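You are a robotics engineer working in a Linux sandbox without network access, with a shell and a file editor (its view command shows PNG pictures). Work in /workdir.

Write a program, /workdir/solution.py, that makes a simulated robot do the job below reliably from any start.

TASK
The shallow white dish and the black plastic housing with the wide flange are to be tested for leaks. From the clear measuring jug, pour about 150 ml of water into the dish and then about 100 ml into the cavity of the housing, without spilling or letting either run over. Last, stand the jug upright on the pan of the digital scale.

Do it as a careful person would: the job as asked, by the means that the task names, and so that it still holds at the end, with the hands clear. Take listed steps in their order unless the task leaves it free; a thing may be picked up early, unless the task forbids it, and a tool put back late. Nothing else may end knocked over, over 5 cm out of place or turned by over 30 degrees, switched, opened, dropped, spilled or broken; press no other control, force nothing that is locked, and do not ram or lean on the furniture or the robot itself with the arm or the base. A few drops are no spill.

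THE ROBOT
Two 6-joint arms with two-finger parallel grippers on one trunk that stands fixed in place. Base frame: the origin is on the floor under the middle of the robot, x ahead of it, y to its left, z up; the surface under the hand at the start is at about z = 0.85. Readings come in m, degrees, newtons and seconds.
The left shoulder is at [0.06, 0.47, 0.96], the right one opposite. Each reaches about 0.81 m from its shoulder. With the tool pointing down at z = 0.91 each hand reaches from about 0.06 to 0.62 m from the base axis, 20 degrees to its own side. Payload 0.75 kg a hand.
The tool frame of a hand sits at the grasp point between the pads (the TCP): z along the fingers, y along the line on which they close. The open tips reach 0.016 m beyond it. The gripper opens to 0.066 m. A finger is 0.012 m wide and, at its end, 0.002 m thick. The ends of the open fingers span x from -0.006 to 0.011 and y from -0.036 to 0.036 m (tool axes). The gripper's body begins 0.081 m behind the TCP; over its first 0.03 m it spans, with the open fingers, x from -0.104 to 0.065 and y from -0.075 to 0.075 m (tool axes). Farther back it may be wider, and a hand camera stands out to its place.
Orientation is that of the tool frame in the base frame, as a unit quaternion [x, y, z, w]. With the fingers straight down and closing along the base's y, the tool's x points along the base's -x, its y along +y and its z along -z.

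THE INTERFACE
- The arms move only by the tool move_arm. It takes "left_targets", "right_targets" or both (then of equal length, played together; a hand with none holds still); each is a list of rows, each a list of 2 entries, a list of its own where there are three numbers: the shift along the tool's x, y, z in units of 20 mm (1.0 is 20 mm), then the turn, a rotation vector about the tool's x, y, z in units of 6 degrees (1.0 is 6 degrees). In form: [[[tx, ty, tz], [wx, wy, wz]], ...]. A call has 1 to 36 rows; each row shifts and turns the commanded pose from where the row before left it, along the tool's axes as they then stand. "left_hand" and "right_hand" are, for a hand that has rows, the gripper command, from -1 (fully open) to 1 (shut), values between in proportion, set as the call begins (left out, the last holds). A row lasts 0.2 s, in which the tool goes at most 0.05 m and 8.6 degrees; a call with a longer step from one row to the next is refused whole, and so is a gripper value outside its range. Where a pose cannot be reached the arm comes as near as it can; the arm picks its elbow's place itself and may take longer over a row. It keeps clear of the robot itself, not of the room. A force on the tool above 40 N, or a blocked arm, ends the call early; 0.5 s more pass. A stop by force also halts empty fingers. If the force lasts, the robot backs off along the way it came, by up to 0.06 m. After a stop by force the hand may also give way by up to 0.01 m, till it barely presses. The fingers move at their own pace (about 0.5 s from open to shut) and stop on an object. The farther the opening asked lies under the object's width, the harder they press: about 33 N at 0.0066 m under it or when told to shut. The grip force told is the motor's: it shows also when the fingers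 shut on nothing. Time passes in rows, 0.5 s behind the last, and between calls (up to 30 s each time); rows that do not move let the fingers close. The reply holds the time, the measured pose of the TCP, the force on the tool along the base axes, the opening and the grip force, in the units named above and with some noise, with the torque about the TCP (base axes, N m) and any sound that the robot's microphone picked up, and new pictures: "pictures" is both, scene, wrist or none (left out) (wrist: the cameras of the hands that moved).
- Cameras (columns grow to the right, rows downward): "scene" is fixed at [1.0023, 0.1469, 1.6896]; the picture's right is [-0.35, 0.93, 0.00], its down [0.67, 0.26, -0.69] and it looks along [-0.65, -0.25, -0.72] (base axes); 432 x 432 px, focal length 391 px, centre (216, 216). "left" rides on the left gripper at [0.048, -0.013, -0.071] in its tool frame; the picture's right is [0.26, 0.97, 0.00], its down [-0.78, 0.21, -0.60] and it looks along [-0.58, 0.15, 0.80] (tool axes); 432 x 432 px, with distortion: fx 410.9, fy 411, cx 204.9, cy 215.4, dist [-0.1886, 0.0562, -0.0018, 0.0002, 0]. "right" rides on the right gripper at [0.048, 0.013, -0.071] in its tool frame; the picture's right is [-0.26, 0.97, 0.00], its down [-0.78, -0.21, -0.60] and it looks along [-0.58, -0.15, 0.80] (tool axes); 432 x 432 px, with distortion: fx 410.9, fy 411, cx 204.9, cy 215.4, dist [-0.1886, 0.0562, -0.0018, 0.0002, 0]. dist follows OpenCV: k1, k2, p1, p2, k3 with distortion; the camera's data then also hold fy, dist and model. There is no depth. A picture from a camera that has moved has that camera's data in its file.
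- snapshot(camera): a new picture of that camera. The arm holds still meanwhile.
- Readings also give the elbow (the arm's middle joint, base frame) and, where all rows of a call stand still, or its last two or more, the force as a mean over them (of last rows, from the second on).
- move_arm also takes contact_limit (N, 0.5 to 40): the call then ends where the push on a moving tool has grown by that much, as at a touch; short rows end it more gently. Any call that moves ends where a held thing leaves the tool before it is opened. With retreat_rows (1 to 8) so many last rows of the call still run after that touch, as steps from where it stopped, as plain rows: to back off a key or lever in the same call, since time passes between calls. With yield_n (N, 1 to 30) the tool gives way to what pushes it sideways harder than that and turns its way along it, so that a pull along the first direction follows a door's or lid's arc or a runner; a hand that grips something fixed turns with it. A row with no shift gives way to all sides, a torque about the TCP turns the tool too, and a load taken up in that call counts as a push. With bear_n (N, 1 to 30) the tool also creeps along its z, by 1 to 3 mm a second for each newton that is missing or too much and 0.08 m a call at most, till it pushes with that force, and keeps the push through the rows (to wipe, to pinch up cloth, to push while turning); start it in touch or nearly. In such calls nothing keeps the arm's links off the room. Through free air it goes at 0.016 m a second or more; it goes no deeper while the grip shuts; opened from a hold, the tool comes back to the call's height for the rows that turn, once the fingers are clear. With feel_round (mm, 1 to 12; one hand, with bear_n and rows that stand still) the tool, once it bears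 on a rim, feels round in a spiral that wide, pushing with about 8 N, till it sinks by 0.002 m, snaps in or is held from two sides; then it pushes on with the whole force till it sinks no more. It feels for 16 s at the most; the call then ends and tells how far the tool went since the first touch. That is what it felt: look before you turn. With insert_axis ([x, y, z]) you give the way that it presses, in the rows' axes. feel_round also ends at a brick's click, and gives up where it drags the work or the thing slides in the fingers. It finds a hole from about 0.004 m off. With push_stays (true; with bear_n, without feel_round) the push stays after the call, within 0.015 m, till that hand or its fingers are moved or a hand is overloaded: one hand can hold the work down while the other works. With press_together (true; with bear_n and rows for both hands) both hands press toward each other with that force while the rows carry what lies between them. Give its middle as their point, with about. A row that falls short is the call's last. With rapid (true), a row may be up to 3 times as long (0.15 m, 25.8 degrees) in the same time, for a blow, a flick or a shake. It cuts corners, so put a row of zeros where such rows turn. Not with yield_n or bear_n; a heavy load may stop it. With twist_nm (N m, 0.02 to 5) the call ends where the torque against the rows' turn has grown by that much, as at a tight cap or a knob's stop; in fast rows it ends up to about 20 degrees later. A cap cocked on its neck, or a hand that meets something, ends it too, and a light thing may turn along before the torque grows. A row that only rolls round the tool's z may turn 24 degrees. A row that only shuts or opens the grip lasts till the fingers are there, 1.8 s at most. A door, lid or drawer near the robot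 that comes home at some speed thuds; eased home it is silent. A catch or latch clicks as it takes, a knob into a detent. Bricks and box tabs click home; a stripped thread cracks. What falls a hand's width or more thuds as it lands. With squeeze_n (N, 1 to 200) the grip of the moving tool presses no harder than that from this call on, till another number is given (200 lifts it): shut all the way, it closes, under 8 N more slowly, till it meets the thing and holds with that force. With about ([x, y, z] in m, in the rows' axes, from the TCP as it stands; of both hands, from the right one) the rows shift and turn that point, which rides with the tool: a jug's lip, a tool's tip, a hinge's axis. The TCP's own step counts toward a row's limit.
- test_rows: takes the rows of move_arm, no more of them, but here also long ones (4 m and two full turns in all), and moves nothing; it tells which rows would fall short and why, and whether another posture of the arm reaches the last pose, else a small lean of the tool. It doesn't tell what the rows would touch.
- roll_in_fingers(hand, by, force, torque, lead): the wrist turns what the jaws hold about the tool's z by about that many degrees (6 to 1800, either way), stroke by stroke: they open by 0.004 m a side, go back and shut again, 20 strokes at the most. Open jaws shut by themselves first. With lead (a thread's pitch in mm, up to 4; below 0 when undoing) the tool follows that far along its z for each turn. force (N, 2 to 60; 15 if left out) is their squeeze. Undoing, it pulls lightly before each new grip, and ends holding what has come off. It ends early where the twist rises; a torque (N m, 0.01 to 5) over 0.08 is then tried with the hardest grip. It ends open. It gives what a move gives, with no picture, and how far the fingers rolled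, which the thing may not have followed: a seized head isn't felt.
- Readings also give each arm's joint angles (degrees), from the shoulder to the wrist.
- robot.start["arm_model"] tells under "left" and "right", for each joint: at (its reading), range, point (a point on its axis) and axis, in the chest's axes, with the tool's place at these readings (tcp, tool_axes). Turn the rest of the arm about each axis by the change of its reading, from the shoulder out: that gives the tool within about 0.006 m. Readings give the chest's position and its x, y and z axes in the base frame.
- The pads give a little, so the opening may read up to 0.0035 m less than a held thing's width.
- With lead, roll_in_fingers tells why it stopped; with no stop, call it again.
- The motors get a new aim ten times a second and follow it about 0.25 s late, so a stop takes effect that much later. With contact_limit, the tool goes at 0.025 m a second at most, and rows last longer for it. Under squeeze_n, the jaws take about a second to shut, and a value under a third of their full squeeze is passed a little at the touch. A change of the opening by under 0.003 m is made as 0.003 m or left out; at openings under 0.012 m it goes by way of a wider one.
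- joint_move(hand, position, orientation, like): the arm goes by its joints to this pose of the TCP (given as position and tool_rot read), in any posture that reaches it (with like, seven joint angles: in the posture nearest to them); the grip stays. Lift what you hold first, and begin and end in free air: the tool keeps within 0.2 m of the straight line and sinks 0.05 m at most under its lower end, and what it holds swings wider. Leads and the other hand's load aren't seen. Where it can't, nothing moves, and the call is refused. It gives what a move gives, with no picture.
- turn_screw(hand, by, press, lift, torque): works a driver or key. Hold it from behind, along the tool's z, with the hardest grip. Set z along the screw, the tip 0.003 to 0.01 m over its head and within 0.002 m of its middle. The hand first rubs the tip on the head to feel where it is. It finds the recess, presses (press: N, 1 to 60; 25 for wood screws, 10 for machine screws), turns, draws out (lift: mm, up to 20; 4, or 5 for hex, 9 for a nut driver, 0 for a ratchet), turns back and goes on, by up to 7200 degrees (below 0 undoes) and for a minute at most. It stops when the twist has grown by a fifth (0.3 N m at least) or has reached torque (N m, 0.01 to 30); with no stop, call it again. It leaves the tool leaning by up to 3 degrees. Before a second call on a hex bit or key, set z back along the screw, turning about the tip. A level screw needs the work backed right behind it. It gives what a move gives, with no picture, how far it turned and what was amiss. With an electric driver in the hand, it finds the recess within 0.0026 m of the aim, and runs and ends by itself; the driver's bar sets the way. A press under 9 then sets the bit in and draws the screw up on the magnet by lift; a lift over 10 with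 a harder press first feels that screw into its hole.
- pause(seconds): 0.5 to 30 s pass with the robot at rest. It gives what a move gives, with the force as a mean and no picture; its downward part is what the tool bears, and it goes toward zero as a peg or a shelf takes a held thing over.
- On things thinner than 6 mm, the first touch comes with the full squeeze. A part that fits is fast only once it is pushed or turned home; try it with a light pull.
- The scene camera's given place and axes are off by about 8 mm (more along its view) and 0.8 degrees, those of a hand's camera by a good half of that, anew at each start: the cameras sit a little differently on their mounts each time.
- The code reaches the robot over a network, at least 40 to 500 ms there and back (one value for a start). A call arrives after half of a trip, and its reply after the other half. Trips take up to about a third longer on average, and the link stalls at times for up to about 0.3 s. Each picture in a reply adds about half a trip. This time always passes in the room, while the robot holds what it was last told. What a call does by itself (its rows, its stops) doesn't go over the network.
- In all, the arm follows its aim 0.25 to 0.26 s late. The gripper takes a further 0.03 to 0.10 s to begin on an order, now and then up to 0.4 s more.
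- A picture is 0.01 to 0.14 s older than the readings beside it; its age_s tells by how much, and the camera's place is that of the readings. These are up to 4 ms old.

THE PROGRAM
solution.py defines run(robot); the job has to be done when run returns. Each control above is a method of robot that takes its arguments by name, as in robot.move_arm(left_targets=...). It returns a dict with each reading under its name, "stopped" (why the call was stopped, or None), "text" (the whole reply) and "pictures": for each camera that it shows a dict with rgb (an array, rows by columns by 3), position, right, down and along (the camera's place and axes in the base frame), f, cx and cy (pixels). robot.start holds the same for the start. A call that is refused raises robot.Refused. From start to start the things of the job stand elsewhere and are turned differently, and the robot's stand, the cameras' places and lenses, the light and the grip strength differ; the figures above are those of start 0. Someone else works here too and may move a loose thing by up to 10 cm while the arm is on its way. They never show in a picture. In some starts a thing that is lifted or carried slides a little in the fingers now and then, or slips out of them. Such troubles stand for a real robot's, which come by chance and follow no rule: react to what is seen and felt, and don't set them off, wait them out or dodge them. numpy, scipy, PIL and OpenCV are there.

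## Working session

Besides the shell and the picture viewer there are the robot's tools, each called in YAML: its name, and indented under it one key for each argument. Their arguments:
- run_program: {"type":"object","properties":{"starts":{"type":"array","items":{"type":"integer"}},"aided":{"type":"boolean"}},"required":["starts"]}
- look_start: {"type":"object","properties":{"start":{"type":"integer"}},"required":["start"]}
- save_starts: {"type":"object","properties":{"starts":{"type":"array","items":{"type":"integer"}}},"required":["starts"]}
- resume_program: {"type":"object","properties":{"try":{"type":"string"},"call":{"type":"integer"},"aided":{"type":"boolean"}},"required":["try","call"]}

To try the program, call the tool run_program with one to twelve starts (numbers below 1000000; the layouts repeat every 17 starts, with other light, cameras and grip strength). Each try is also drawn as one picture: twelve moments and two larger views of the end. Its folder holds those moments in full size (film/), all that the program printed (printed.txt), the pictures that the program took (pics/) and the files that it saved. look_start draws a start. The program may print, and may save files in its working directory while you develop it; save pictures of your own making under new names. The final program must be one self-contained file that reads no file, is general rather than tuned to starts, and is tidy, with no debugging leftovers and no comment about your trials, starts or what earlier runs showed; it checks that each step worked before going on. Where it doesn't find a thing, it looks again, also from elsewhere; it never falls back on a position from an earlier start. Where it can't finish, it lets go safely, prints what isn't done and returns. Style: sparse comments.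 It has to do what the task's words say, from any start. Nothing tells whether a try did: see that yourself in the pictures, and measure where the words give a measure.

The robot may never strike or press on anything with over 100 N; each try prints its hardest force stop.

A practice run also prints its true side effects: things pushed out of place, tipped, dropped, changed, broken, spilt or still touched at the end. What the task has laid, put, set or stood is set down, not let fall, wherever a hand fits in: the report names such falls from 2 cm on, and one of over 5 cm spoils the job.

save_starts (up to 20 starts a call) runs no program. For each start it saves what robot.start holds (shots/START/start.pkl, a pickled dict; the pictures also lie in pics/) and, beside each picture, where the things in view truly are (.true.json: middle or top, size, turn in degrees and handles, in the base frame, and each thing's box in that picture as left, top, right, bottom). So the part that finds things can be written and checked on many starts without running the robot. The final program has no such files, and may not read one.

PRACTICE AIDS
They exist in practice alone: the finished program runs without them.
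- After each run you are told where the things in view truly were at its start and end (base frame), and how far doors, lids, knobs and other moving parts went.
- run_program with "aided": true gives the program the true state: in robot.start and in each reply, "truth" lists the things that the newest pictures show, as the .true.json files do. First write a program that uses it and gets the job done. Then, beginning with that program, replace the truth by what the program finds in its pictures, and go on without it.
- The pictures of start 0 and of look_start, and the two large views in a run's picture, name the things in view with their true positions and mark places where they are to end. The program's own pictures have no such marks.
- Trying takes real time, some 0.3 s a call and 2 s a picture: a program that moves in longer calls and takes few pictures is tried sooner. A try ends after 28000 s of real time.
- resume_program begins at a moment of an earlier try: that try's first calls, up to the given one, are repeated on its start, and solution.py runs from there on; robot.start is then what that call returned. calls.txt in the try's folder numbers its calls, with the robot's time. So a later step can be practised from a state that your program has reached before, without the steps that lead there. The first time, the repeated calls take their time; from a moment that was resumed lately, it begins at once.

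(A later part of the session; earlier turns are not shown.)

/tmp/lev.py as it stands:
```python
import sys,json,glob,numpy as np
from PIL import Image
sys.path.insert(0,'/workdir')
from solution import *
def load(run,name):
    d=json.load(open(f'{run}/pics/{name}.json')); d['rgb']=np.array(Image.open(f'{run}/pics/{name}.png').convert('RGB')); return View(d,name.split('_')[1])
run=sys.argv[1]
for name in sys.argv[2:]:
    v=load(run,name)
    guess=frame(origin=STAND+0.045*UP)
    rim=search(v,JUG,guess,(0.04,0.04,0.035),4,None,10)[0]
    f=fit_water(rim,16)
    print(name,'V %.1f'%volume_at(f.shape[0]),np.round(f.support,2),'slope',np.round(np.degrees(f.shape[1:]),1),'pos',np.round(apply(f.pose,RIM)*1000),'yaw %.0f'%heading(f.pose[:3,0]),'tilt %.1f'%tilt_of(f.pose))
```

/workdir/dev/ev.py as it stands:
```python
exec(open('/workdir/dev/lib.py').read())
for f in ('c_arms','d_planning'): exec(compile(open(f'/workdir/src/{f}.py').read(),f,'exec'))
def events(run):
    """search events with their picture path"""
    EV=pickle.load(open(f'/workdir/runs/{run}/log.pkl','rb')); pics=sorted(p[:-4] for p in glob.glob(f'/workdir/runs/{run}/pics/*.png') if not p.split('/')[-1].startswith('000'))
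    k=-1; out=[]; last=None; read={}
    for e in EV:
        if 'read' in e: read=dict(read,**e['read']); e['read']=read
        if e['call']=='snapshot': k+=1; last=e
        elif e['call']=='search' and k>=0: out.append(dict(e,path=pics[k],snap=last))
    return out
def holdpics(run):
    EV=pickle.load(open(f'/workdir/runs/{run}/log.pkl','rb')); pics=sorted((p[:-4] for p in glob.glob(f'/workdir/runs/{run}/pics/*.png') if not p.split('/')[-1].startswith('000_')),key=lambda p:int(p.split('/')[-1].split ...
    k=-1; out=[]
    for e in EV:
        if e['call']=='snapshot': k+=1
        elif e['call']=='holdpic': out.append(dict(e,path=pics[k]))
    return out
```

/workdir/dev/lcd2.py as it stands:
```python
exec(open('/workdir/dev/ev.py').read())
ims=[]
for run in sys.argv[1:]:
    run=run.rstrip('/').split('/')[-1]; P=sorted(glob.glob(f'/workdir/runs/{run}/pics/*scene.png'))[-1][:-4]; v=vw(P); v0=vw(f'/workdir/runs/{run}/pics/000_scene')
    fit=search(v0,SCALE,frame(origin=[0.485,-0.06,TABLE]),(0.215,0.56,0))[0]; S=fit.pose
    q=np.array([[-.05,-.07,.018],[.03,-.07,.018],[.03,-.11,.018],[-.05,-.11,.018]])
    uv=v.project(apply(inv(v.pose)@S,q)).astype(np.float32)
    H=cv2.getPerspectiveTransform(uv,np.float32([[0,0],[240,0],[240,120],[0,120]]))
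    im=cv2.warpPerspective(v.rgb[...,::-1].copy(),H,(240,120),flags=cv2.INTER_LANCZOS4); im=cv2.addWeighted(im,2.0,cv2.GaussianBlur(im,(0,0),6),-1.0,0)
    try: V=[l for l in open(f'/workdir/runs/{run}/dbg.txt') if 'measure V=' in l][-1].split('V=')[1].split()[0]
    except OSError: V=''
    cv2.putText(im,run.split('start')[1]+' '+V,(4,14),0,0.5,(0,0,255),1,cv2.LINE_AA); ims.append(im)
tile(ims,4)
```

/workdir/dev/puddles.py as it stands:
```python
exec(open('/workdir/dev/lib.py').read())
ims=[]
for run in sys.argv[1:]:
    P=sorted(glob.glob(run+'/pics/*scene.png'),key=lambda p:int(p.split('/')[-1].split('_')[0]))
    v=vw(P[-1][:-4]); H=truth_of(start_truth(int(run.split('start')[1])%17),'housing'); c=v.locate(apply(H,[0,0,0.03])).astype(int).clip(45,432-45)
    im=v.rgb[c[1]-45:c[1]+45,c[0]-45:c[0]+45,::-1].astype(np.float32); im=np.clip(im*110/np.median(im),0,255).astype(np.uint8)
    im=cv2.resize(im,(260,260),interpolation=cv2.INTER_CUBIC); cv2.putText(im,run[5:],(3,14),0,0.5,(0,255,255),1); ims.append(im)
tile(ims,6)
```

run_program:
  starts: [212,213,214,215,216,217,218,219,220,221,222,223]

```text
start 212: the program ran to its end; ended at 1011 s after 495 calls; force stops 0; side effects: none; picture: runs/038_start212/film.png
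truly, at the start (base frame, m): measuring jug middle [0.405, -0.527, 0.922], turned -102.0 degrees; weighing dish middle [0.567, -0.241, 0.861], turned 148.0 degrees; plastic housing middle [0.37, 0.179, 0.9], turned -98.0 degrees; digital scale pan top [0.325, -0.187, 0.868], turned 0.0 degrees; digital scale tare button middle [0.38, -0.291, 0.869], slid to -0.0 (shut 0.0, open 0.002); digital scale middle [0.325, -0.205, 0.859], turned 0.0 degrees; round part middle [0.349, 0.641, 0.884], turned -150.0 degrees; round part middle [0.516, 0.641, 0.884], turned -160.0 degrees; infeed tray middle [0.43, 0.723, 0.862], turned -90.0 degrees; round part middle [0.349, 0.808, 0.884], turned -135.0 degrees
truly, at the end (base frame, m): measuring jug middle [0.315, -0.192, 0.94], turned -123.0 degrees; weighing dish middle [0.567, -0.241, 0.861], turned 148.0 degrees; plastic housing middle [0.37, 0.179, 0.9], turned -98.0 degrees; digital scale tare button middle [0.38, -0.291, 0.869], slid to -0.0 (shut 0.0, open 0.002); digital scale middle [0.325, -0.205, 0.859], turned 0.0 degrees
truly, parts that move: digital scale tare button slides from 0 (shut) to 2 (open) mm: -0 at the start, -0 to -0 on the way, -0 at the end; gauge button slides from 0 (shut) to 4 (open) mm: -0 at the start, -0 to -0 on the way, -0 at the end; left stake button slides from 0 (shut) to 4 (open) mm: -0 at the start, -0 to -0 on the way, -0 at the end; last chain link turns from -4 (shut) to 46 (open) degrees: -0 at the start, -0 to -0 on the way, -0 at the end; clamp switch turns from 0 (shut) to 60 (open) degrees: 0 at the start, 0 to 0 on the way, 0 at the end; twelfth chain link turns from -4 (shut) to 46 (open) degrees: -0 at the start, -0 to -0 on the way, -0 at the end; swing clamp turns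 from 0 (shut) to 90 (open) degrees: 0 at the start, 0 to 0 on the way, 0 at the end; first chain link turns from -4 (shut) to 46 (open) degrees: 1.5 at the start, 1.5 to 1.5 on the way, 1.5 at the end
dish: 156 ml
housing: 93 ml
Done.

start 213: the program ran to its end; ended at 356 s after 208 calls; force stops 0; side effects: none; picture: runs/038_start213/film.png
truly, at the start (base frame, m): measuring jug middle [0.387, -0.292, 0.922], turned 6.0 degrees; weighing dish middle [0.596, -0.081, 0.861], turned -100.0 degrees; plastic housing middle [0.346, 0.32, 0.9], turned -118.0 degrees; digital scale pan top [0.325, -0.048, 0.868], turned 0.0 degrees; digital scale middle [0.325, -0.066, 0.859], turned 0.0 degrees; digital scale tare button middle [0.38, -0.152, 0.869], slid to -0.0 (shut 0.0, open 0.002)
truly, at the end (base frame, m): measuring jug middle [0.341, -0.055, 0.94], turned -32.0 degrees; weighing dish middle [0.596, -0.081, 0.861], turned -100.0 degrees; plastic housing middle [0.346, 0.32, 0.9], turned -118.0 degrees; digital scale tare button middle [0.38, -0.152, 0.869], slid to -0.0 (shut 0.0, open 0.002); gauge button middle [0.54, -0.705, 0.915], slid to -0.0 (shut 0.0, open 0.004)
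truly, parts that move: digital scale tare button slides from 0 (shut) to 2 (open) mm: -0 at the start, -0 to -0 on the way, -0 at the end; last chain link turns from -4 (shut) to 46 (open) degrees: -0 at the start, -0 to -0 on the way, -0 at the end; twelfth chain link turns from -4 (shut) to 46 (open) degrees: -0 at the start, -0 to -0 on the way, -0 at the end; eleventh chain link turns from -4 (shut) to 46 (open) degrees: -0 at the start, -0 to -0 on the way, -0 at the end; tenth chain link turns from -4 (shut) to 46 (open) degrees: 0 at the start, 0 to 0 on the way, 0 at the end; ninth chain link turns from -4 (shut) to 46 (open) degrees: 0 at the start, 0 to 0 on the way, 0 at the end; eighth chain link turns from -4 (shut) to 46 (open) degrees: 0 at the start, 0 to 0 on the way, 0 at the end; first chain link turns from -4 (shut) to 46 (open) degrees: 1.5 at the start, 1.5 to 1.5 on the way, 1.5 at the end
dish: 161 ml
housing: 104 ml
Done.

start 214: the program ran to its end; ended at 359 s after 193 calls; force stops 0; side effects: none; picture: runs/038_start214/film.png
truly, at the start (base frame, m): measuring jug middle [0.377, -0.451, 0.922], turned -44.0 degrees; weighing dish middle [0.62, -0.129, 0.861], turned -49.0 degrees; plastic housing middle [0.362, 0.223, 0.9], turned 168.0 degrees; digital scale pan top [0.325, -0.13, 0.868], turned 0.0 degrees; digital scale middle [0.325, -0.148, 0.859], turned 0.0 degrees; digital scale tare button middle [0.38, -0.234, 0.869], slid to -0.0 (shut 0.0, open 0.002); round part middle [0.349, 0.691, 0.884], turned -150.0 degrees; round part middle [0.515, 0.691, 0.884], turned -160.0 degrees; infeed tray middle [0.43, 0.773, 0.862], turned -90.0 degrees
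truly, at the end (base frame, m): measuring jug middle [0.339, -0.118, 0.94], turned 17.0 degrees; weighing dish middle [0.62, -0.129, 0.861], turned -49.0 degrees; plastic housing middle [0.362, 0.223, 0.9], turned 168.0 degrees; digital scale pan top [0.325, -0.13, 0.868], turned 0.0 degrees; digital scale tare button middle [0.38, -0.234, 0.869], slid to -0.0 (shut 0.0, open 0.002); round part middle [0.349, 0.691, 0.884], turned -150.0 degrees; digital scale middle [0.325, -0.148, 0.859], turned 0.0 degrees; round part middle [0.515, 0.691, 0.884], turned -160.0 degrees
truly, parts that move: digital scale tare button slides from 0 (shut) to 2 (open) mm: -0 at the start, -0 to -0 on the way, -0 at the end; gauge button slides from 0 (shut) to 4 (open) mm: -0 at the start, -0 to -0 on the way, -0 at the end; read button slides from 0 (shut) to 4 (open) mm: -0 at the start, -0 to -0 on the way, -0 at the end; clamp switch turns from 0 (shut) to 60 (open) degrees: 0 at the start, 0 to 0 on the way, 0 at the end; last chain link turns from -4 (shut) to 46 (open) degrees: -0 at the start, -0 to -0 on the way, -0 at the end; twelfth chain link turns from -4 (shut) to 46 (open) degrees: -0 at the start, -0 to -0 on the way, -0 at the end; count button slides from 0 (shut) to 4 (open) mm: -0 at the start, -0 to -0 on the way, -0 at the end; eleventh chain link turns from -4 (shut) to 46 (open) degrees: -0 at the start, -0 to -0 on the way, -0 at the end
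dish: 143 ml
housing: 102 ml
Done.

start 215: the program ran to its end; ended at 465 s after 337 calls; force stops 0; side effects: none; picture: runs/038_start215/film.png
truly, at the start (base frame, m): measuring jug middle [0.417, -0.421, 0.922], turned -114.0 degrees; weighing dish middle [0.562, -0.151, 0.861], turned 89.0 degrees; plastic housing middle [0.458, 0.076, 0.9], turned -175.0 degrees; digital scale pan top [0.325, -0.13, 0.868], turned 0.0 degrees; digital scale tare button middle [0.38, -0.234, 0.869], slid to -0.0 (shut 0.0, open 0.002); round part middle [0.349, 0.641, 0.884], turned -150.0 degrees; digital scale middle [0.325, -0.148, 0.859], turned 0.0 degrees; round part middle [0.516, 0.641, 0.884], turned -160.0 degrees; infeed tray middle [0.43, 0.723, 0.862], turned -90.0 degrees; round part middle [0.349, 0.808, 0.884], turned -135.0 degrees
truly, at the end (base frame, m): measuring jug middle [0.324, -0.117, 0.94], turned 32.0 degrees; weighing dish middle [0.562, -0.151, 0.861], turned 89.0 degrees; plastic housing middle [0.458, 0.076, 0.9], turned -175.0 degrees; digital scale pan top [0.325, -0.13, 0.868], turned 0.0 degrees; digital scale tare button middle [0.38, -0.234, 0.869], slid to -0.0 (shut 0.0, open 0.002); round part middle [0.349, 0.641, 0.884], turned -150.0 degrees; digital scale middle [0.325, -0.148, 0.859], turned 0.0 degrees; round part middle [0.516, 0.641, 0.884], turned -160.0 degrees; infeed tray middle [0.43, 0.723, 0.862], turned -90.0 degrees
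truly, parts that move: digital scale tare button slides from 0 (shut) to 2 (open) mm: -0 at the start, -0 to -0 on the way, -0 at the end; gauge button slides from 0 (shut) to 4 (open) mm: -0 at the start, -0 to -0 on the way, -0 at the end; left stake button slides from 0 (shut) to 4 (open) mm: -0 at the start, -0 to -0 on the way, -0 at the end; last chain link turns from -4 (shut) to 46 (open) degrees: -0 at the start, -0 to -0 on the way, -0 at the end; twelfth chain link turns from -4 (shut) to 46 (open) degrees: -0 at the start, -0 to -0 on the way, -0 at the end; read button slides from 0 (shut) to 4 (open) mm: -0 at the start, -0 to -0 on the way, -0 at the end; eleventh chain link turns from -4 (shut) to 46 (open) degrees: -0 at the start, -0 to -0 on the way, -0 at the end; tenth chain link turns from -4 (shut) to 46 (open) degrees: 0 at the start, 0 to 0 on the way, 0 at the end
dish: 150 ml
housing: 96 ml
Done.

start 216: the program ran to its end; ended at 369 s after 212 calls; force stops 0; side effects: none; picture: runs/038_start216/film.png
truly, at the start (base frame, m): measuring jug middle [0.43, -0.274, 0.922], turned -148.0 degrees; weighing dish middle [0.511, -0.027, 0.861], turned -90.0 degrees; plastic housing middle [0.397, 0.226, 0.9], turned 156.0 degrees; digital scale pan top [0.325, -0.014, 0.868], turned 0.0 degrees; digital scale tare button middle [0.38, -0.118, 0.869], slid to -0.0 (shut 0.0, open 0.002); digital scale middle [0.325, -0.032, 0.859], turned 0.0 degrees
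truly, at the end (base frame, m): measuring jug middle [0.335, -0.016, 0.94], turned -53.0 degrees; weighing dish middle [0.511, -0.027, 0.861], turned -90.0 degrees; plastic housing middle [0.397, 0.226, 0.9], turned 156.0 degrees; digital scale pan top [0.325, -0.014, 0.868], turned 0.0 degrees; digital scale tare button middle [0.38, -0.118, 0.869], slid to -0.0 (shut 0.0, open 0.002)
truly, parts that move: digital scale tare button slides from 0 (shut) to 2 (open) mm: -0 at the start, -0 to -0 on the way, -0 at the end; first chain link turns from -4 (shut) to 46 (open) degrees: 1.5 at the start, 1.5 to 1.5 on the way, 1.5 at the end; twelfth chain link turns from -4 (shut) to 46 (open) degrees: -0 at the start, -0 to -0 on the way, -0 at the end; eleventh chain link turns from -4 (shut) to 46 (open) degrees: -0 at the start, -0 to -0 on the way, -0 at the end; last chain link turns from -4 (shut) to 46 (open) degrees: -0 at the start, -0 to -0 on the way, -0 at the end; tenth chain link turns from -4 (shut) to 46 (open) degrees: 0 at the start, 0 to 0 on the way, 0 at the end; second chain link turns from -4 (shut) to 46 (open) degrees: -1.7 at the start, -1.7 to -1.7 on the way, -1.7 at the end; ninth chain link turns from -4 (shut) to 46 (open) degrees: 0 at the start, 0 to 0 on the way, 0 at the end
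dish: 160 ml
housing: 97 ml
Done.

start 217: the program ran to its end; ended at 374 s after 185 calls; force stops 0; side effects: none; picture: runs/038_start217/film.png
truly, at the start (base frame, m): measuring jug middle [0.33, -0.34, 0.922], turned -100.0 degrees; weighing dish middle [0.534, -0.063, 0.861], turned -176.0 degrees; plastic housing middle [0.322, 0.256, 0.9], turned 144.0 degrees; digital scale pan top [0.325, -0.012, 0.868], turned 0.0 degrees; digital scale middle [0.325, -0.03, 0.859], turned 0.0 degrees; digital scale tare button middle [0.38, -0.116, 0.869], slid to -0.0 (shut 0.0, open 0.002)
truly, at the end (base frame, m): measuring jug middle [0.348, -0.012, 0.94], turned 59.0 degrees; weighing dish middle [0.534, -0.063, 0.861], turned -176.0 degrees; plastic housing middle [0.322, 0.256, 0.9], turned 144.0 degrees; digital scale pan top [0.325, -0.012, 0.868], turned 0.0 degrees; round part middle [0.349, 0.741, 0.884], turned -150.0 degrees; digital scale tare button middle [0.38, -0.116, 0.869], slid to -0.0 (shut 0.0, open 0.002)
truly, parts that move: digital scale tare button slides from 0 (shut) to 2 (open) mm: -0 at the start, -0 to -0 on the way, -0 at the end; gauge button slides from 0 (shut) to 4 (open) mm: -0 at the start, -0 to -0 on the way, -0 at the end; left stake button slides from 0 (shut) to 4 (open) mm: -0 at the start, -0 to -0 on the way, -0 at the end
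dish: 161 ml
housing: 98 ml
Done.

start 218: the program ran to its end; ended at 308 s after 205 calls; force stops 0; side effects: none; picture: runs/038_start218/film.png
truly, at the start (base frame, m): measuring jug middle [0.379, -0.4, 0.922], turned -72.0 degrees; weighing dish middle [0.638, -0.21, 0.861], turned 119.0 degrees; plastic housing middle [0.366, 0.224, 0.9], turned -58.0 degrees; digital scale pan top [0.325, -0.138, 0.868], turned 0.0 degrees; digital scale middle [0.325, -0.156, 0.859], turned 0.0 degrees; round part middle [0.349, 0.591, 0.884], turned -150.0 degrees; digital scale tare button middle [0.38, -0.242, 0.869], slid to -0.0 (shut 0.0, open 0.002); round part middle [0.516, 0.591, 0.884], turned -160.0 degrees; infeed tray middle [0.43, 0.673, 0.862], turned -90.0 degrees; round part middle [0.349, 0.758, 0.884], turned -135.0 degrees
truly, at the end (base frame, m): measuring jug middle [0.334, -0.127, 0.94], turned 34.0 degrees; weighing dish middle [0.638, -0.21, 0.861], turned 119.0 degrees; plastic housing middle [0.366, 0.224, 0.9], turned -58.0 degrees; digital scale pan top [0.325, -0.138, 0.868], turned 0.0 degrees; round part middle [0.349, 0.591, 0.884], turned -150.0 degrees; digital scale tare button middle [0.38, -0.242, 0.869], slid to -0.0 (shut 0.0, open 0.002); digital scale middle [0.325, -0.156, 0.859], turned 0.0 degrees; round part middle [0.516, 0.591, 0.884], turned -160.0 degrees; infeed tray middle [0.43, 0.673, 0.862], turned -90.0 degrees; round part middle [0.349, 0.758, 0.884], turned -135.0 degrees
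truly, parts that move: digital scale tare button slides from 0 (shut) to 2 (open) mm: -0 at the start, -0 to -0 on the way, -0 at the end; first chain link turns from -4 (shut) to 46 (open) degrees: 1.5 at the start, 1.5 to 1.5 on the way, 1.5 at the end; second chain link turns from -4 (shut) to 46 (open) degrees: -1.7 at the start, -1.7 to -1.7 on the way, -1.7 at the end; tenth chain link turns from -4 (shut) to 46 (open) degrees: 0 at the start, 0 to 0 on the way, 0 at the end; third chain link turns from -4 (shut) to 46 (open) degrees: 44.4 at the start, 44.4 to 44.4 on the way, 44.4 at the end; ninth chain link turns from -4 (shut) to 46 (open) degrees: 0 at the start, 0 to 0 on the way, 0 at the end; eleventh chain link turns from -4 (shut) to 46 (open) degrees: -0 at the start, -0 to -0 on the way, -0 at the end; eighth chain link turns from -4 (shut) to 46 (open) degrees: 0 at the start, 0 to 0 on the way, 0 at the end
dish: 146 ml
housing: 100 ml
Done.

start 219: the program ran to its end; ended at 316 s after 206 calls; force stops 0; side effects: none; picture: runs/038_start219/film.png
truly, at the start (base frame, m): measuring jug middle [0.399, -0.28, 0.922], turned -156.0 degrees; weighing dish middle [0.581, -0.032, 0.861], turned 179.0 degrees; plastic housing middle [0.358, 0.301, 0.9], turned 36.0 degrees; digital scale pan top [0.325, 0.043, 0.868], turned 0.0 degrees; digital scale tare button middle [0.38, -0.061, 0.869], slid to -0.0 (shut 0.0, open 0.002); digital scale middle [0.325, 0.025, 0.859], turned 0.0 degrees
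truly, at the end (base frame, m): measuring jug middle [0.328, 0.054, 0.94], turned 61.0 degrees; weighing dish middle [0.581, -0.032, 0.861], turned 179.0 degrees; plastic housing middle [0.358, 0.301, 0.9], turned 36.0 degrees; digital scale pan top [0.325, 0.043, 0.868], turned 0.0 degrees; gauge button middle [0.54, -0.655, 0.915], slid to -0.0 (shut 0.0, open 0.004)
truly, parts that move: digital scale tare button slides from 0 (shut) to 2 (open) mm: -0 at the start, -0 to -0 on the way, -0 at the end; last chain link turns from -4 (shut) to 46 (open) degrees: -0 at the start, -0 to -0 on the way, -0 at the end; twelfth chain link turns from -4 (shut) to 46 (open) degrees: -0 at the start, -0 to -0 on the way, -0 at the end; eleventh chain link turns from -4 (shut) to 46 (open) degrees: -0 at the start, -0 to -0 on the way, -0 at the end; swing clamp turns from 0 (shut) to 90 (open) degrees: 0 at the start, 0 to 0 on the way, 0 at the end; tenth chain link turns from -4 (shut) to 46 (open) degrees: 0 at the start, 0 to 0 on the way, 0 at the end; ninth chain link turns from -4 (shut) to 46 (open) degrees: 0 at the start, 0 to 0 on the way, 0 at the end; first chain link turns from -4 (shut) to 46 (open) degrees: 1.5 at the start, 1.5 to 1.5 on the way, 1.5 at the end
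dish: 151 ml
housing: 98 ml
Done.

start 220: the program ran to its end; ended at 369 s after 206 calls; force stops 0; side effects: none; picture: runs/038_start220/film.png
truly, at the start (base frame, m): measuring jug middle [0.385, -0.459, 0.922], turned 113.0 degrees; weighing dish middle [0.585, -0.2, 0.861], turned -179.0 degrees; plastic housing middle [0.435, 0.08, 0.9], turned -24.0 degrees; digital scale pan top [0.325, -0.124, 0.868], turned 0.0 degrees; round part middle [0.349, 0.641, 0.884], turned -150.0 degrees; digital scale tare button middle [0.38, -0.228, 0.869], slid to -0.0 (shut 0.0, open 0.002); round part middle [0.515, 0.641, 0.884], turned -160.0 degrees; digital scale middle [0.325, -0.142, 0.859], turned 0.0 degrees; infeed tray middle [0.43, 0.723, 0.862], turned -90.0 degrees; round part middle [0.349, 0.808, 0.884], turned -135.0 degrees
truly, at the end (base frame, m): measuring jug middle [0.336, -0.111, 0.94], turned 9.0 degrees; weighing dish middle [0.585, -0.2, 0.861], turned -179.0 degrees; plastic housing middle [0.435, 0.08, 0.9], turned -24.0 degrees; digital scale pan top [0.325, -0.124, 0.868], turned 0.0 degrees; round part middle [0.349, 0.641, 0.884], turned -150.0 degrees; digital scale tare button middle [0.38, -0.228, 0.869], slid to -0.0 (shut 0.0, open 0.002); digital scale middle [0.325, -0.142, 0.859], turned 0.0 degrees; round part middle [0.515, 0.641, 0.884], turned -160.0 degrees
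truly, parts that move: digital scale tare button slides from 0 (shut) to 2 (open) mm: -0 at the start, -0 to -0 on the way, -0 at the end; first chain link turns from -4 (shut) to 46 (open) degrees: 1.5 at the start, 1.5 to 1.5 on the way, 1.5 at the end; second chain link turns from -4 (shut) to 46 (open) degrees: -1.7 at the start, -1.7 to -1.7 on the way, -1.7 at the end; third chain link turns from -4 (shut) to 46 (open) degrees: 44.4 at the start, 44.4 to 44.4 on the way, 44.4 at the end; fourth chain link turns from -4 (shut) to 46 (open) degrees: 45.6 at the start, 45.6 to 45.6 on the way, 45.6 at the end; fifth chain link turns from -4 (shut) to 46 (open) degrees: 45.6 at the start, 45.6 to 45.6 on the way, 45.6 at the end; sixth chain link turns from -4 (shut) to 46 (open) degrees: 44.5 at the start, 44.5 to 44.5 on the way, 44.5 at the end; seventh chain link turns from -4 (shut) to 46 (open) degrees: -0 at the start, -0 to -0 on the way, -0 at the end
dish: 149 ml
housing: 100 ml
Done.

start 221: the program ran to its end; ended at 317 s after 189 calls; force stops 0; side effects: none; picture: runs/038_start221/film.png
truly, at the start (base frame, m): measuring jug middle [0.482, -0.369, 0.922], turned 17.0 degrees; weighing dish middle [0.602, -0.134, 0.861], turned 88.0 degrees; plastic housing middle [0.363, 0.225, 0.9], turned 31.0 degrees; digital scale pan top [0.325, -0.127, 0.868], turned 0.0 degrees; digital scale middle [0.325, -0.145, 0.859], turned 0.0 degrees; digital scale tare button middle [0.38, -0.231, 0.869], slid to -0.0 (shut 0.0, open 0.002)
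truly, at the end (base frame, m): measuring jug middle [0.347, -0.118, 0.94], turned 22.0 degrees; weighing dish middle [0.602, -0.134, 0.861], turned 88.0 degrees; plastic housing middle [0.363, 0.225, 0.9], turned 31.0 degrees; digital scale pan top [0.325, -0.127, 0.868], turned 0.0 degrees; digital scale tare button middle [0.38, -0.231, 0.869], slid to -0.0 (shut 0.0, open 0.002); digital scale middle [0.325, -0.145, 0.859], turned 0.0 degrees
truly, parts that move: digital scale tare button slides from 0 (shut) to 2 (open) mm: -0 at the start, -0 to -0 on the way, -0 at the end; last chain link turns from -4 (shut) to 46 (open) degrees: -0 at the start, -0 to -0 on the way, -0 at the end; twelfth chain link turns from -4 (shut) to 46 (open) degrees: -0 at the start, -0 to -0 on the way, -0 at the end; eleventh chain link turns from -4 (shut) to 46 (open) degrees: -0 at the start, -0 to -0 on the way, -0 at the end; tenth chain link turns from -4 (shut) to 46 (open) degrees: 0 at the start, 0 to 0 on the way, 0 at the end; ninth chain link turns from -4 (shut) to 46 (open) degrees: 0 at the start, 0 to 0 on the way, 0 at the end; first chain link turns from -4 (shut) to 46 (open) degrees: 1.5 at the start, 1.5 to 1.5 on the way, 1.5 at the end; eighth chain link turns from -4 (shut) to 46 (open) degrees: 0 at the start, 0 to 0 on the way, 0 at the end
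dish: 152 ml
housing: 95 ml
Done.

start 222: the program ran to its end; ended at 355 s after 213 calls; force stops 0; side effects: none; picture: runs/038_start222/film.png
truly, at the start (base frame, m): measuring jug middle [0.324, -0.396, 0.922], turned 60.0 degrees; weighing dish middle [0.553, -0.159, 0.861], turned -89.0 degrees; plastic housing middle [0.416, 0.126, 0.9], turned 125.0 degrees; digital scale pan top [0.325, -0.117, 0.868], turned 0.0 degrees; digital scale tare button middle [0.38, -0.221, 0.869], slid to -0.0 (shut 0.0, open 0.002); digital scale middle [0.325, -0.135, 0.859], turned 0.0 degrees
truly, at the end (base frame, m): measuring jug middle [0.344, -0.111, 0.94], turned 20.0 degrees; weighing dish middle [0.553, -0.159, 0.861], turned -89.0 degrees; plastic housing middle [0.416, 0.126, 0.9], turned 125.0 degrees; digital scale pan top [0.325, -0.117, 0.868], turned 0.0 degrees; digital scale tare button middle [0.38, -0.221, 0.869], slid to -0.0 (shut 0.0, open 0.002); round part middle [0.349, 0.691, 0.884], turned -150.0 degrees; digital scale middle [0.325, -0.135, 0.859], turned 0.0 degrees; round part middle [0.515, 0.691, 0.884], turned -160.0 degrees
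truly, parts that move: digital scale tare button slides from 0 (shut) to 2 (open) mm: -0 at the start, -0 to -0 on the way, -0 at the end; ninth chain link turns from -4 (shut) to 46 (open) degrees: 0 at the start, 0 to 0 on the way, 0 at the end; tenth chain link turns from -4 (shut) to 46 (open) degrees: 0 at the start, 0 to 0 on the way, 0 at the end; eleventh chain link turns from -4 (shut) to 46 (open) degrees: -0 at the start, -0 to -0 on the way, -0 at the end; twelfth chain link turns from -4 (shut) to 46 (open) degrees: -0 at the start, -0 to -0 on the way, -0 at the end; last chain link turns from -4 (shut) to 46 (open) degrees: -0 at the start, -0 to -0 on the way, -0 at the end; third chain link turns from -4 (shut) to 46 (open) degrees: 44.4 at the start, 44.4 to 44.4 on the way, 44.4 at the end; fourth chain link turns from -4 (shut) to 46 (open) degrees: 45.6 at the start, 45.6 to 45.6 on the way, 45.6 at the end
dish: 149 ml
housing: 98 ml
Done.

start 223: the program ran to its end; ended at 418 s after 247 calls; force stops 0; side effects: spilled 9 ml or g; something was spilt; picture: runs/038_start223/film.png
truly, at the start (base frame, m): measuring jug middle [0.443, -0.46, 0.922], turned 47.0 degrees; weighing dish middle [0.549, -0.12, 0.861], turned -96.0 degrees; plastic housing middle [0.4, 0.102, 0.9], turned 15.0 degrees; digital scale pan top [0.325, -0.107, 0.868], turned 0.0 degrees; digital scale tare button middle [0.38, -0.211, 0.869], slid to -0.0 (shut 0.0, open 0.002); digital scale middle [0.325, -0.125, 0.859], turned 0.0 degrees; round part middle [0.349, 0.691, 0.884], turned -150.0 degrees; round part middle [0.515, 0.691, 0.884], turned -160.0 degrees; infeed tray middle [0.43, 0.773, 0.862], turned -90.0 degrees
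truly, at the end (base frame, m): measuring jug middle [0.343, -0.147, 0.94], turned 63.0 degrees; weighing dish middle [0.549, -0.12, 0.861], turned -96.0 degrees; plastic housing middle [0.4, 0.102, 0.9], turned 15.0 degrees; digital scale pan top [0.325, -0.107, 0.868], turned 0.0 degrees; round part middle [0.349, 0.691, 0.884], turned -150.0 degrees; digital scale middle [0.325, -0.125, 0.859], turned 0.0 degrees
truly, parts that move: digital scale tare button slides from 0 (shut) to 2 (open) mm: -0 at the start, -0 to -0 on the way, -0 at the end; gauge button slides from 0 (shut) to 4 (open) mm: -0 at the start, -0 to -0 on the way, -0 at the end; left stake button slides from 0 (shut) to 4 (open) mm: -0 at the start, -0 to -0 on the way, -0 at the end; last chain link turns from -4 (shut) to 46 (open) degrees: -0 at the start, -0 to -0 on the way, -0 at the end; clamp switch turns from 0 (shut) to 60 (open) degrees: 0 at the start, 0 to 0 on the way, 0 at the end; twelfth chain link turns from -4 (shut) to 46 (open) degrees: -0 at the start, -0 to -0 on the way, -0 at the end; eleventh chain link turns from -4 (shut) to 46 (open) degrees: -0 at the start, -0 to -0 on the way, -0 at the end; first chain link turns from -4 (shut) to 46 (open) degrees: 1.5 at the start, 1.5 to 1.5 on the way, 1.5 at the end
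dish: 162 ml
housing: 96 ml
Done.
```

View /workdir/runs/038_start223/film.png

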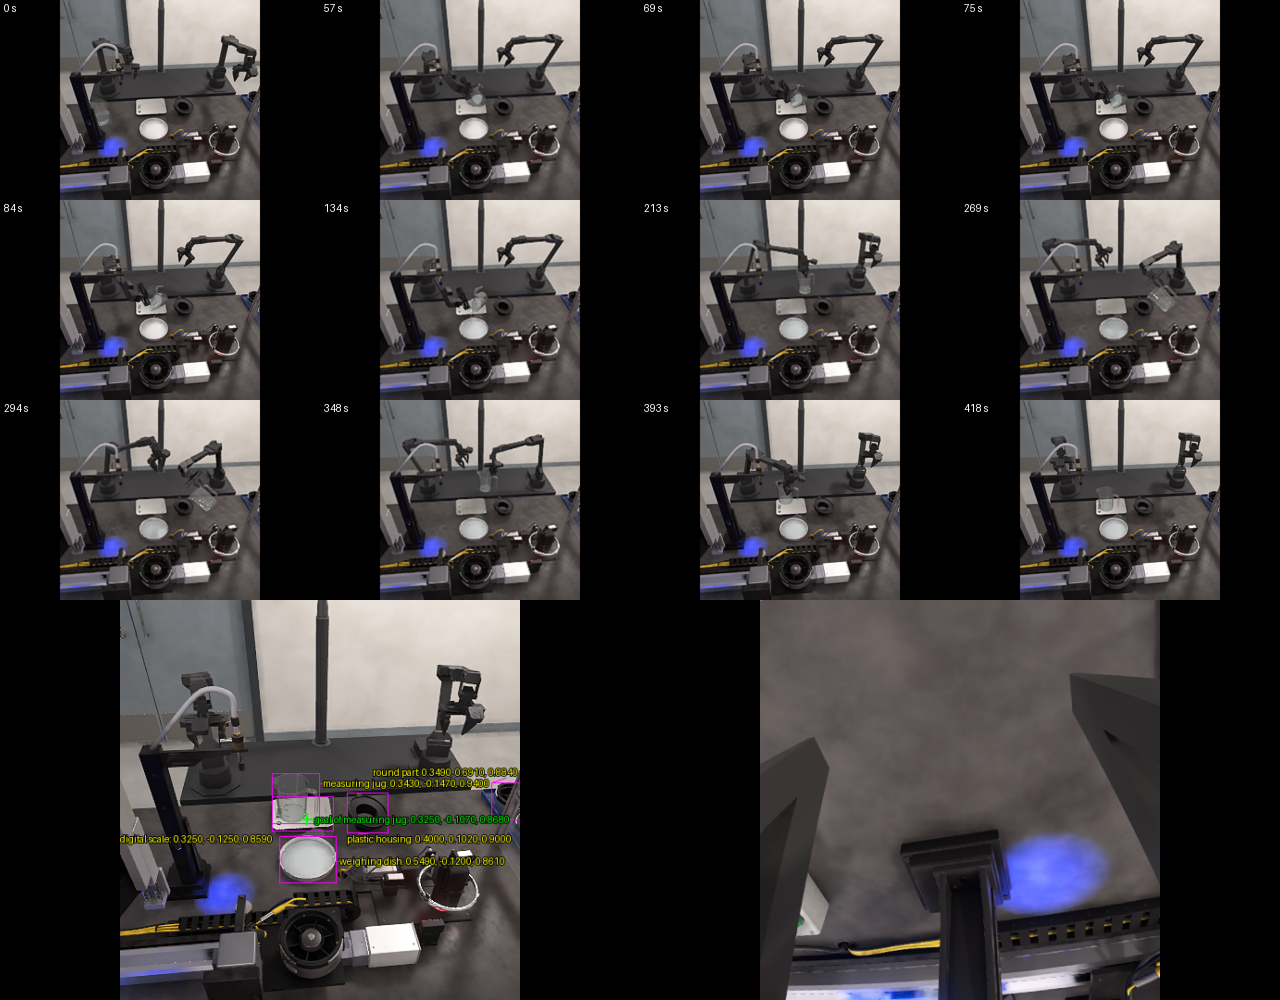

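```bash
cd /workdir && python dev/lcd2.py runs/038_* && cp /tmp/a.png /tmp/lcd.png; python dev/puddles.py runs/038_* && cp /tmp/a.png /tmp/pud.png; ls runs/038_start223/pics/*.png | xargs -n1 basename | sed 's/.png//' | tr '\n' ' '; echo; awk '{printf "%s:%s%s ",$1,$2,($4=="snapshot"?"S":"")}' runs/038_start223/calls.txt
```

```text
000_left 000_right 000_scene 001_scene 003_right 006_right 007_scene 010_scene 011_right 021_left 024_left 026_left 029_scene 033_scene 035_scene 037_scene 039_scene 041_scene 043_scene 045_scene 047_scene 049_scene 051_scene 053_scene 055_scene 057_scene 059_scene 061_scene 063_scene 065_scene 067_scene 069_scene 071_scene 081_left 084_left 086_left 090_scene 101_left 103_left 106_left 108_scene 120_left 123_left 125_left 144_left 145_scene 148_scene 157_right 159_right 161_right 164_scene 168_scene 169_right 171_scene 172_right 177_right 179_right 181_right 183_right 185_right 188_right 190_right 192_right 194_right 196_right 198_right 200_right 202_right 204_right 206_right 208_right 210_right 212_right 214_right 216_right 219_right 221_right 223_right 225_right 233_right 235_right 238_right 252_right 253_scene 255_scene 256_right 262_scene 275_scene 276_scene 
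1:3.1S 2:7.4 3:7.5S 4:14.8 5:15.0S 6:17.2S 7:20.3 8:21.1 9:21.3S 10:22.4S 11:24.8 12:25.9 13:27.7 14:30.2 15:37.2 16:38.2 17:41.9 18:42.0S 19:45.6 20:45.8S 21:50.1 22:50.3S 23:57.2 24:57.3S 25:61.1 26:63.1 27:63.3S 28:64.2 29:64.3S 30:65.3 31:65.4S 32:66.3 33:66.5S 34:67.4 35:67.5S 36:68.5 37:68.6S 38:69.5 39:69.7S 40:70.6 41:70.8S 42:71.7 43:71.8S 44:72.7 45:72.9S 46:73.8 47:73.9S 48:74.9 49:75.0S 50:76.0 51:76.1S 52:77.0 53:77.2S 54:78.1 55:78.2S 56:79.1 57:79.3S 58:80.2 59:80.3S 60:81.3 61:81.4S 62:82.3 63:82.5S 64:83.4 65:83.5S 66:84.7 67:85.5 68:86.5 69:89.6 70:92.8 71:94.9 72:99.7 73:99.8S 74:104.3 75:104.5S 76:109.8 77:109.9S 78:117.4 79:117.6S 80:121.2 81:124.7 82:130.7 83:133.8 84:137.4 85:139.5 86:144.2 87:144.4S 88:148.7 89:148.8S 90:153.8 91:153.9S 92:161.0 93:161.2S 94:164.4 95:168.1 96:170.6 97:171.6 98:172.6 99:175.7 100:178.9 101:181.1 102:186.4 103:186.6S 104:190.7 105:190.9S 106:196.0 107:196.1S 108:201.9 109:206.8 110:208.1 111:209.3 112:210.6 113:211.8 114:213.1 115:214.3 116:215.6 117:216.8 118:218.1 119:219.9 120:222.0 121:225.8 122:229.7 123:229.8S 124:231.6S 125:234.2 126:235.7 127:235.8S 128:239.0 129:240.2 130:242.1 131:244.5 132:247.9 133:249.4 134:253.1 135:253.2S 136:256.8 137:256.9S 138:261.4 139:261.6S 140:268.5 141:268.7S 142:271.9 143:274.6 144:276.4 145:276.5S 146:276.8S 147:278.7 148:278.8S 149:279.0S 150:285.0 151:285.9 152:286.9 153:289.0 154:289.1S 155:290.1 156:290.2S 157:291.1 158:291.2S 159:292.2 160:292.3S 161:293.2 162:293.4S 163:294.3 164:294.4S 165:295.4 166:295.5S 167:296.4 168:296.6S 169:297.6 170:297.7S 171:298.6 172:298.8S 173:299.7 174:299.8S 175:300.7 176:300.9S 177:301.8 178:301.9S 179:302.9 180:303.0S 181:303.9 182:304.1S 183:305.0 184:305.1S 185:306.0 186:306.2S 187:307.1 188:307.2S 189:308.2 190:308.3S 191:309.2 192:309.4S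 193:310.3 194:310.4S 195:311.4 196:311.5S 197:312.4 198:312.6S 199:313.5 200:313.6S 201:321.6 202:323.2 203:326.3 204:330.5 205:333.0 206:338.1 207:338.2S 208:342.8 209:342.9S 210:348.0 211:348.2S 212:353.7 213:356.5 214:357.7 215:359.0 216:360.2 217:361.4 218:362.7 219:363.9 220:365.8 221:367.8 222:371.3 223:375.1 224:375.2S 225:377.1S 226:380.1 227:380.3S 228:381.4S 229:383.8 230:384.6 231:386.5 232:388.9 233:392.9 234:393.0S 235:397.5 236:398.8 237:400.0 238:401.2 239:402.5 240:403.7 241:405.0 242:406.2 243:408.3 244:410.5 245:414.2 246:414.3S 247:417.5S 
```

View /tmp/pud.png

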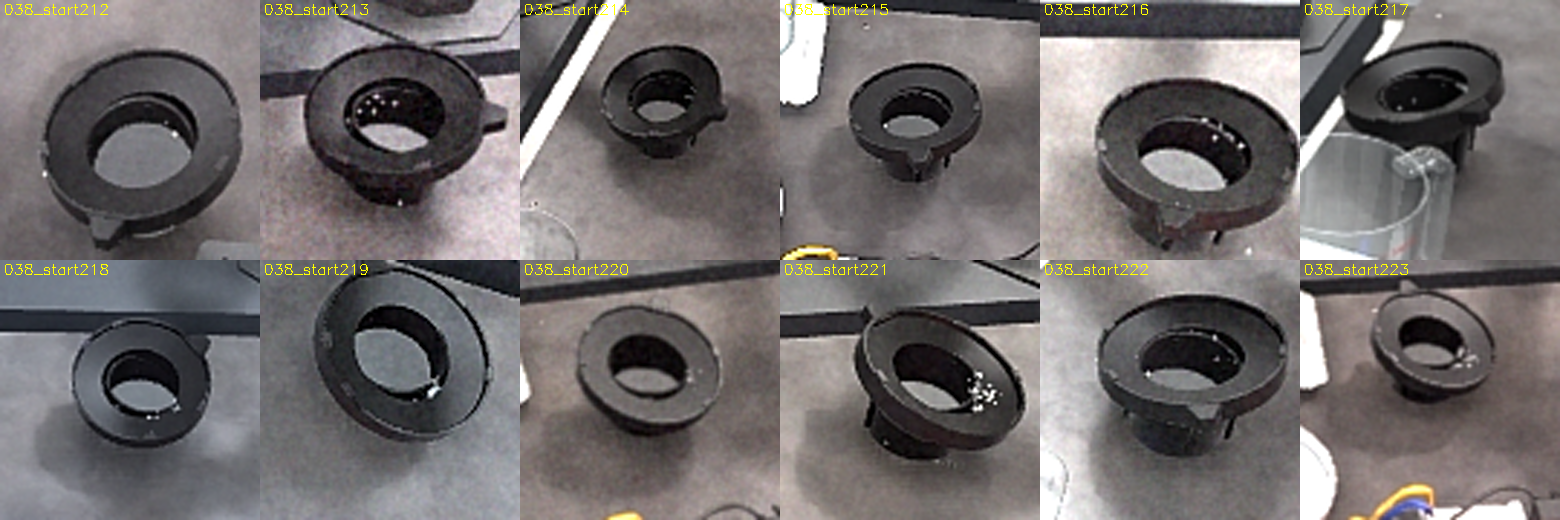

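```bash
cd /workdir && python - <<'E'
from PIL import Image, ImageDraw
import numpy as np
n=['000_scene','029_scene','033_scene','069_scene','071_scene','090_scene','108_scene','145_scene','164_scene','255_scene','262_scene','276_scene']
im=Image.new('RGB',(400*4,400*3))
for i,k in enumerate(n):
    a=Image.open(f'/workdir/runs/038_start223/pics/{k}.png').convert('RGB').crop((140,185,280,325)).resize((400,400),Image.LANCZOS)
    a=Image.fromarray((255*(np.array(a)/255)**0.75).astype(np.uint8)); ImageDraw.Draw(a).text((4,4),k,fill='yellow'); im.paste(a,(400*(i%4),400*(i//4)))
im.save('/tmp/a.png')
E
python /tmp/lev.py runs/038_start223 021_left 024_left 026_left 081_left 084_left 086_left 101_left 103_left 106_left 120_left 123_left 125_left 157_right 159_right 161_right 233_right 235_right 238_right
```

```text
021_left V 301.0 [0.7  0.96 0.59 0.96] slope [ 1.9 -2.4] pos [ 107.   -2. 1033.] yaw -132 tilt 6.9
024_left V 299.1 [0.72 0.96 0.62 0.96] slope [ 1.5 -1.3] pos [ 110.    2. 1024.] yaw -131 tilt 6.9
026_left V 298.4 [0.62 0.92 0.41 0.96] slope [ 2.2 -2.9] pos [ 101.  -10. 1047.] yaw -133 tilt 6.5
081_left V 270.9 [0.77 1.   0.69 1.  ] slope [ 0.9 -1.2] pos [ 112.   -5. 1031.] yaw -133 tilt 4.6
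084_left V 264.0 [0.72 0.93 0.52 1.  ] slope [-0.7 -0.2] pos [ 114.   -2. 1020.] yaw -131 tilt 4.6
086_left V 260.2 [0.23 0.44 0.79 0.62] slope [6.1 0.1] pos [ 101.   -3. 1048.] yaw 143 tilt 6.1
101_left V 163.6 [0.7  1.   0.63 1.  ] slope [ 1.1 -1.2] pos [ 112.   -3. 1035.] yaw -133 tilt 4.3
103_left V 162.9 [0.69 0.96 0.45 1.  ] slope [-0.3  0.4] pos [ 114.    0. 1024.] yaw -131 tilt 4.5
106_left V 161.0 [0.59 1.   0.61 0.96] slope [ 1.6 -1.9] pos [ 105.  -12. 1045.] yaw -134 tilt 3.8
120_left V 138.3 [0.71 1.   0.61 0.96] slope [ 0.9 -2.1] pos [ 109.   -5. 1032.] yaw -131 tilt 4.6
123_left V 136.8 [0.75 0.96 0.58 1.  ] slope [-0.2  0.5] pos [ 1.120e+02 -1.000e+00  1.022e+03] yaw -130 tilt 4.9
125_left V 132.9 [0.6  1.   0.76 0.96] slope [-0.6 -1.6] pos [ 103.  -14. 1045.] yaw -132 tilt 4.5
157_right V 132.6 [0.89 0.92 1.   1.  ] slope [-1.5 -5.4] pos [ 121.    7. 1017.] yaw 64 tilt 5.8
159_right V 132.1 [0.81 0.85 0.83 1.  ] slope [-0.6 -5.8] pos [ 125.   12. 1019.] yaw 63 tilt 5.4
161_right V 132.1 [0.78 1.   0.83 1.  ] slope [-2.  -1.2] pos [ 116.    3. 1009.] yaw 65 tilt 6.2
233_right V 35.8 [0.81 1.   0.93 1.  ] slope [-0.4 -0.3] pos [ 118.    6. 1021.] yaw 61 tilt 0.7
235_right V 34.6 [0.82 0.96 0.79 1.  ] slope [-0.2 -0.8] pos [ 122.   11. 1021.] yaw 61 tilt 0.6
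238_right V 40.2 [0.83 1.   0.69 1.  ] slope [-1.4  0.9] pos [ 113.    2. 1010.] yaw 62 tilt 1.6
```

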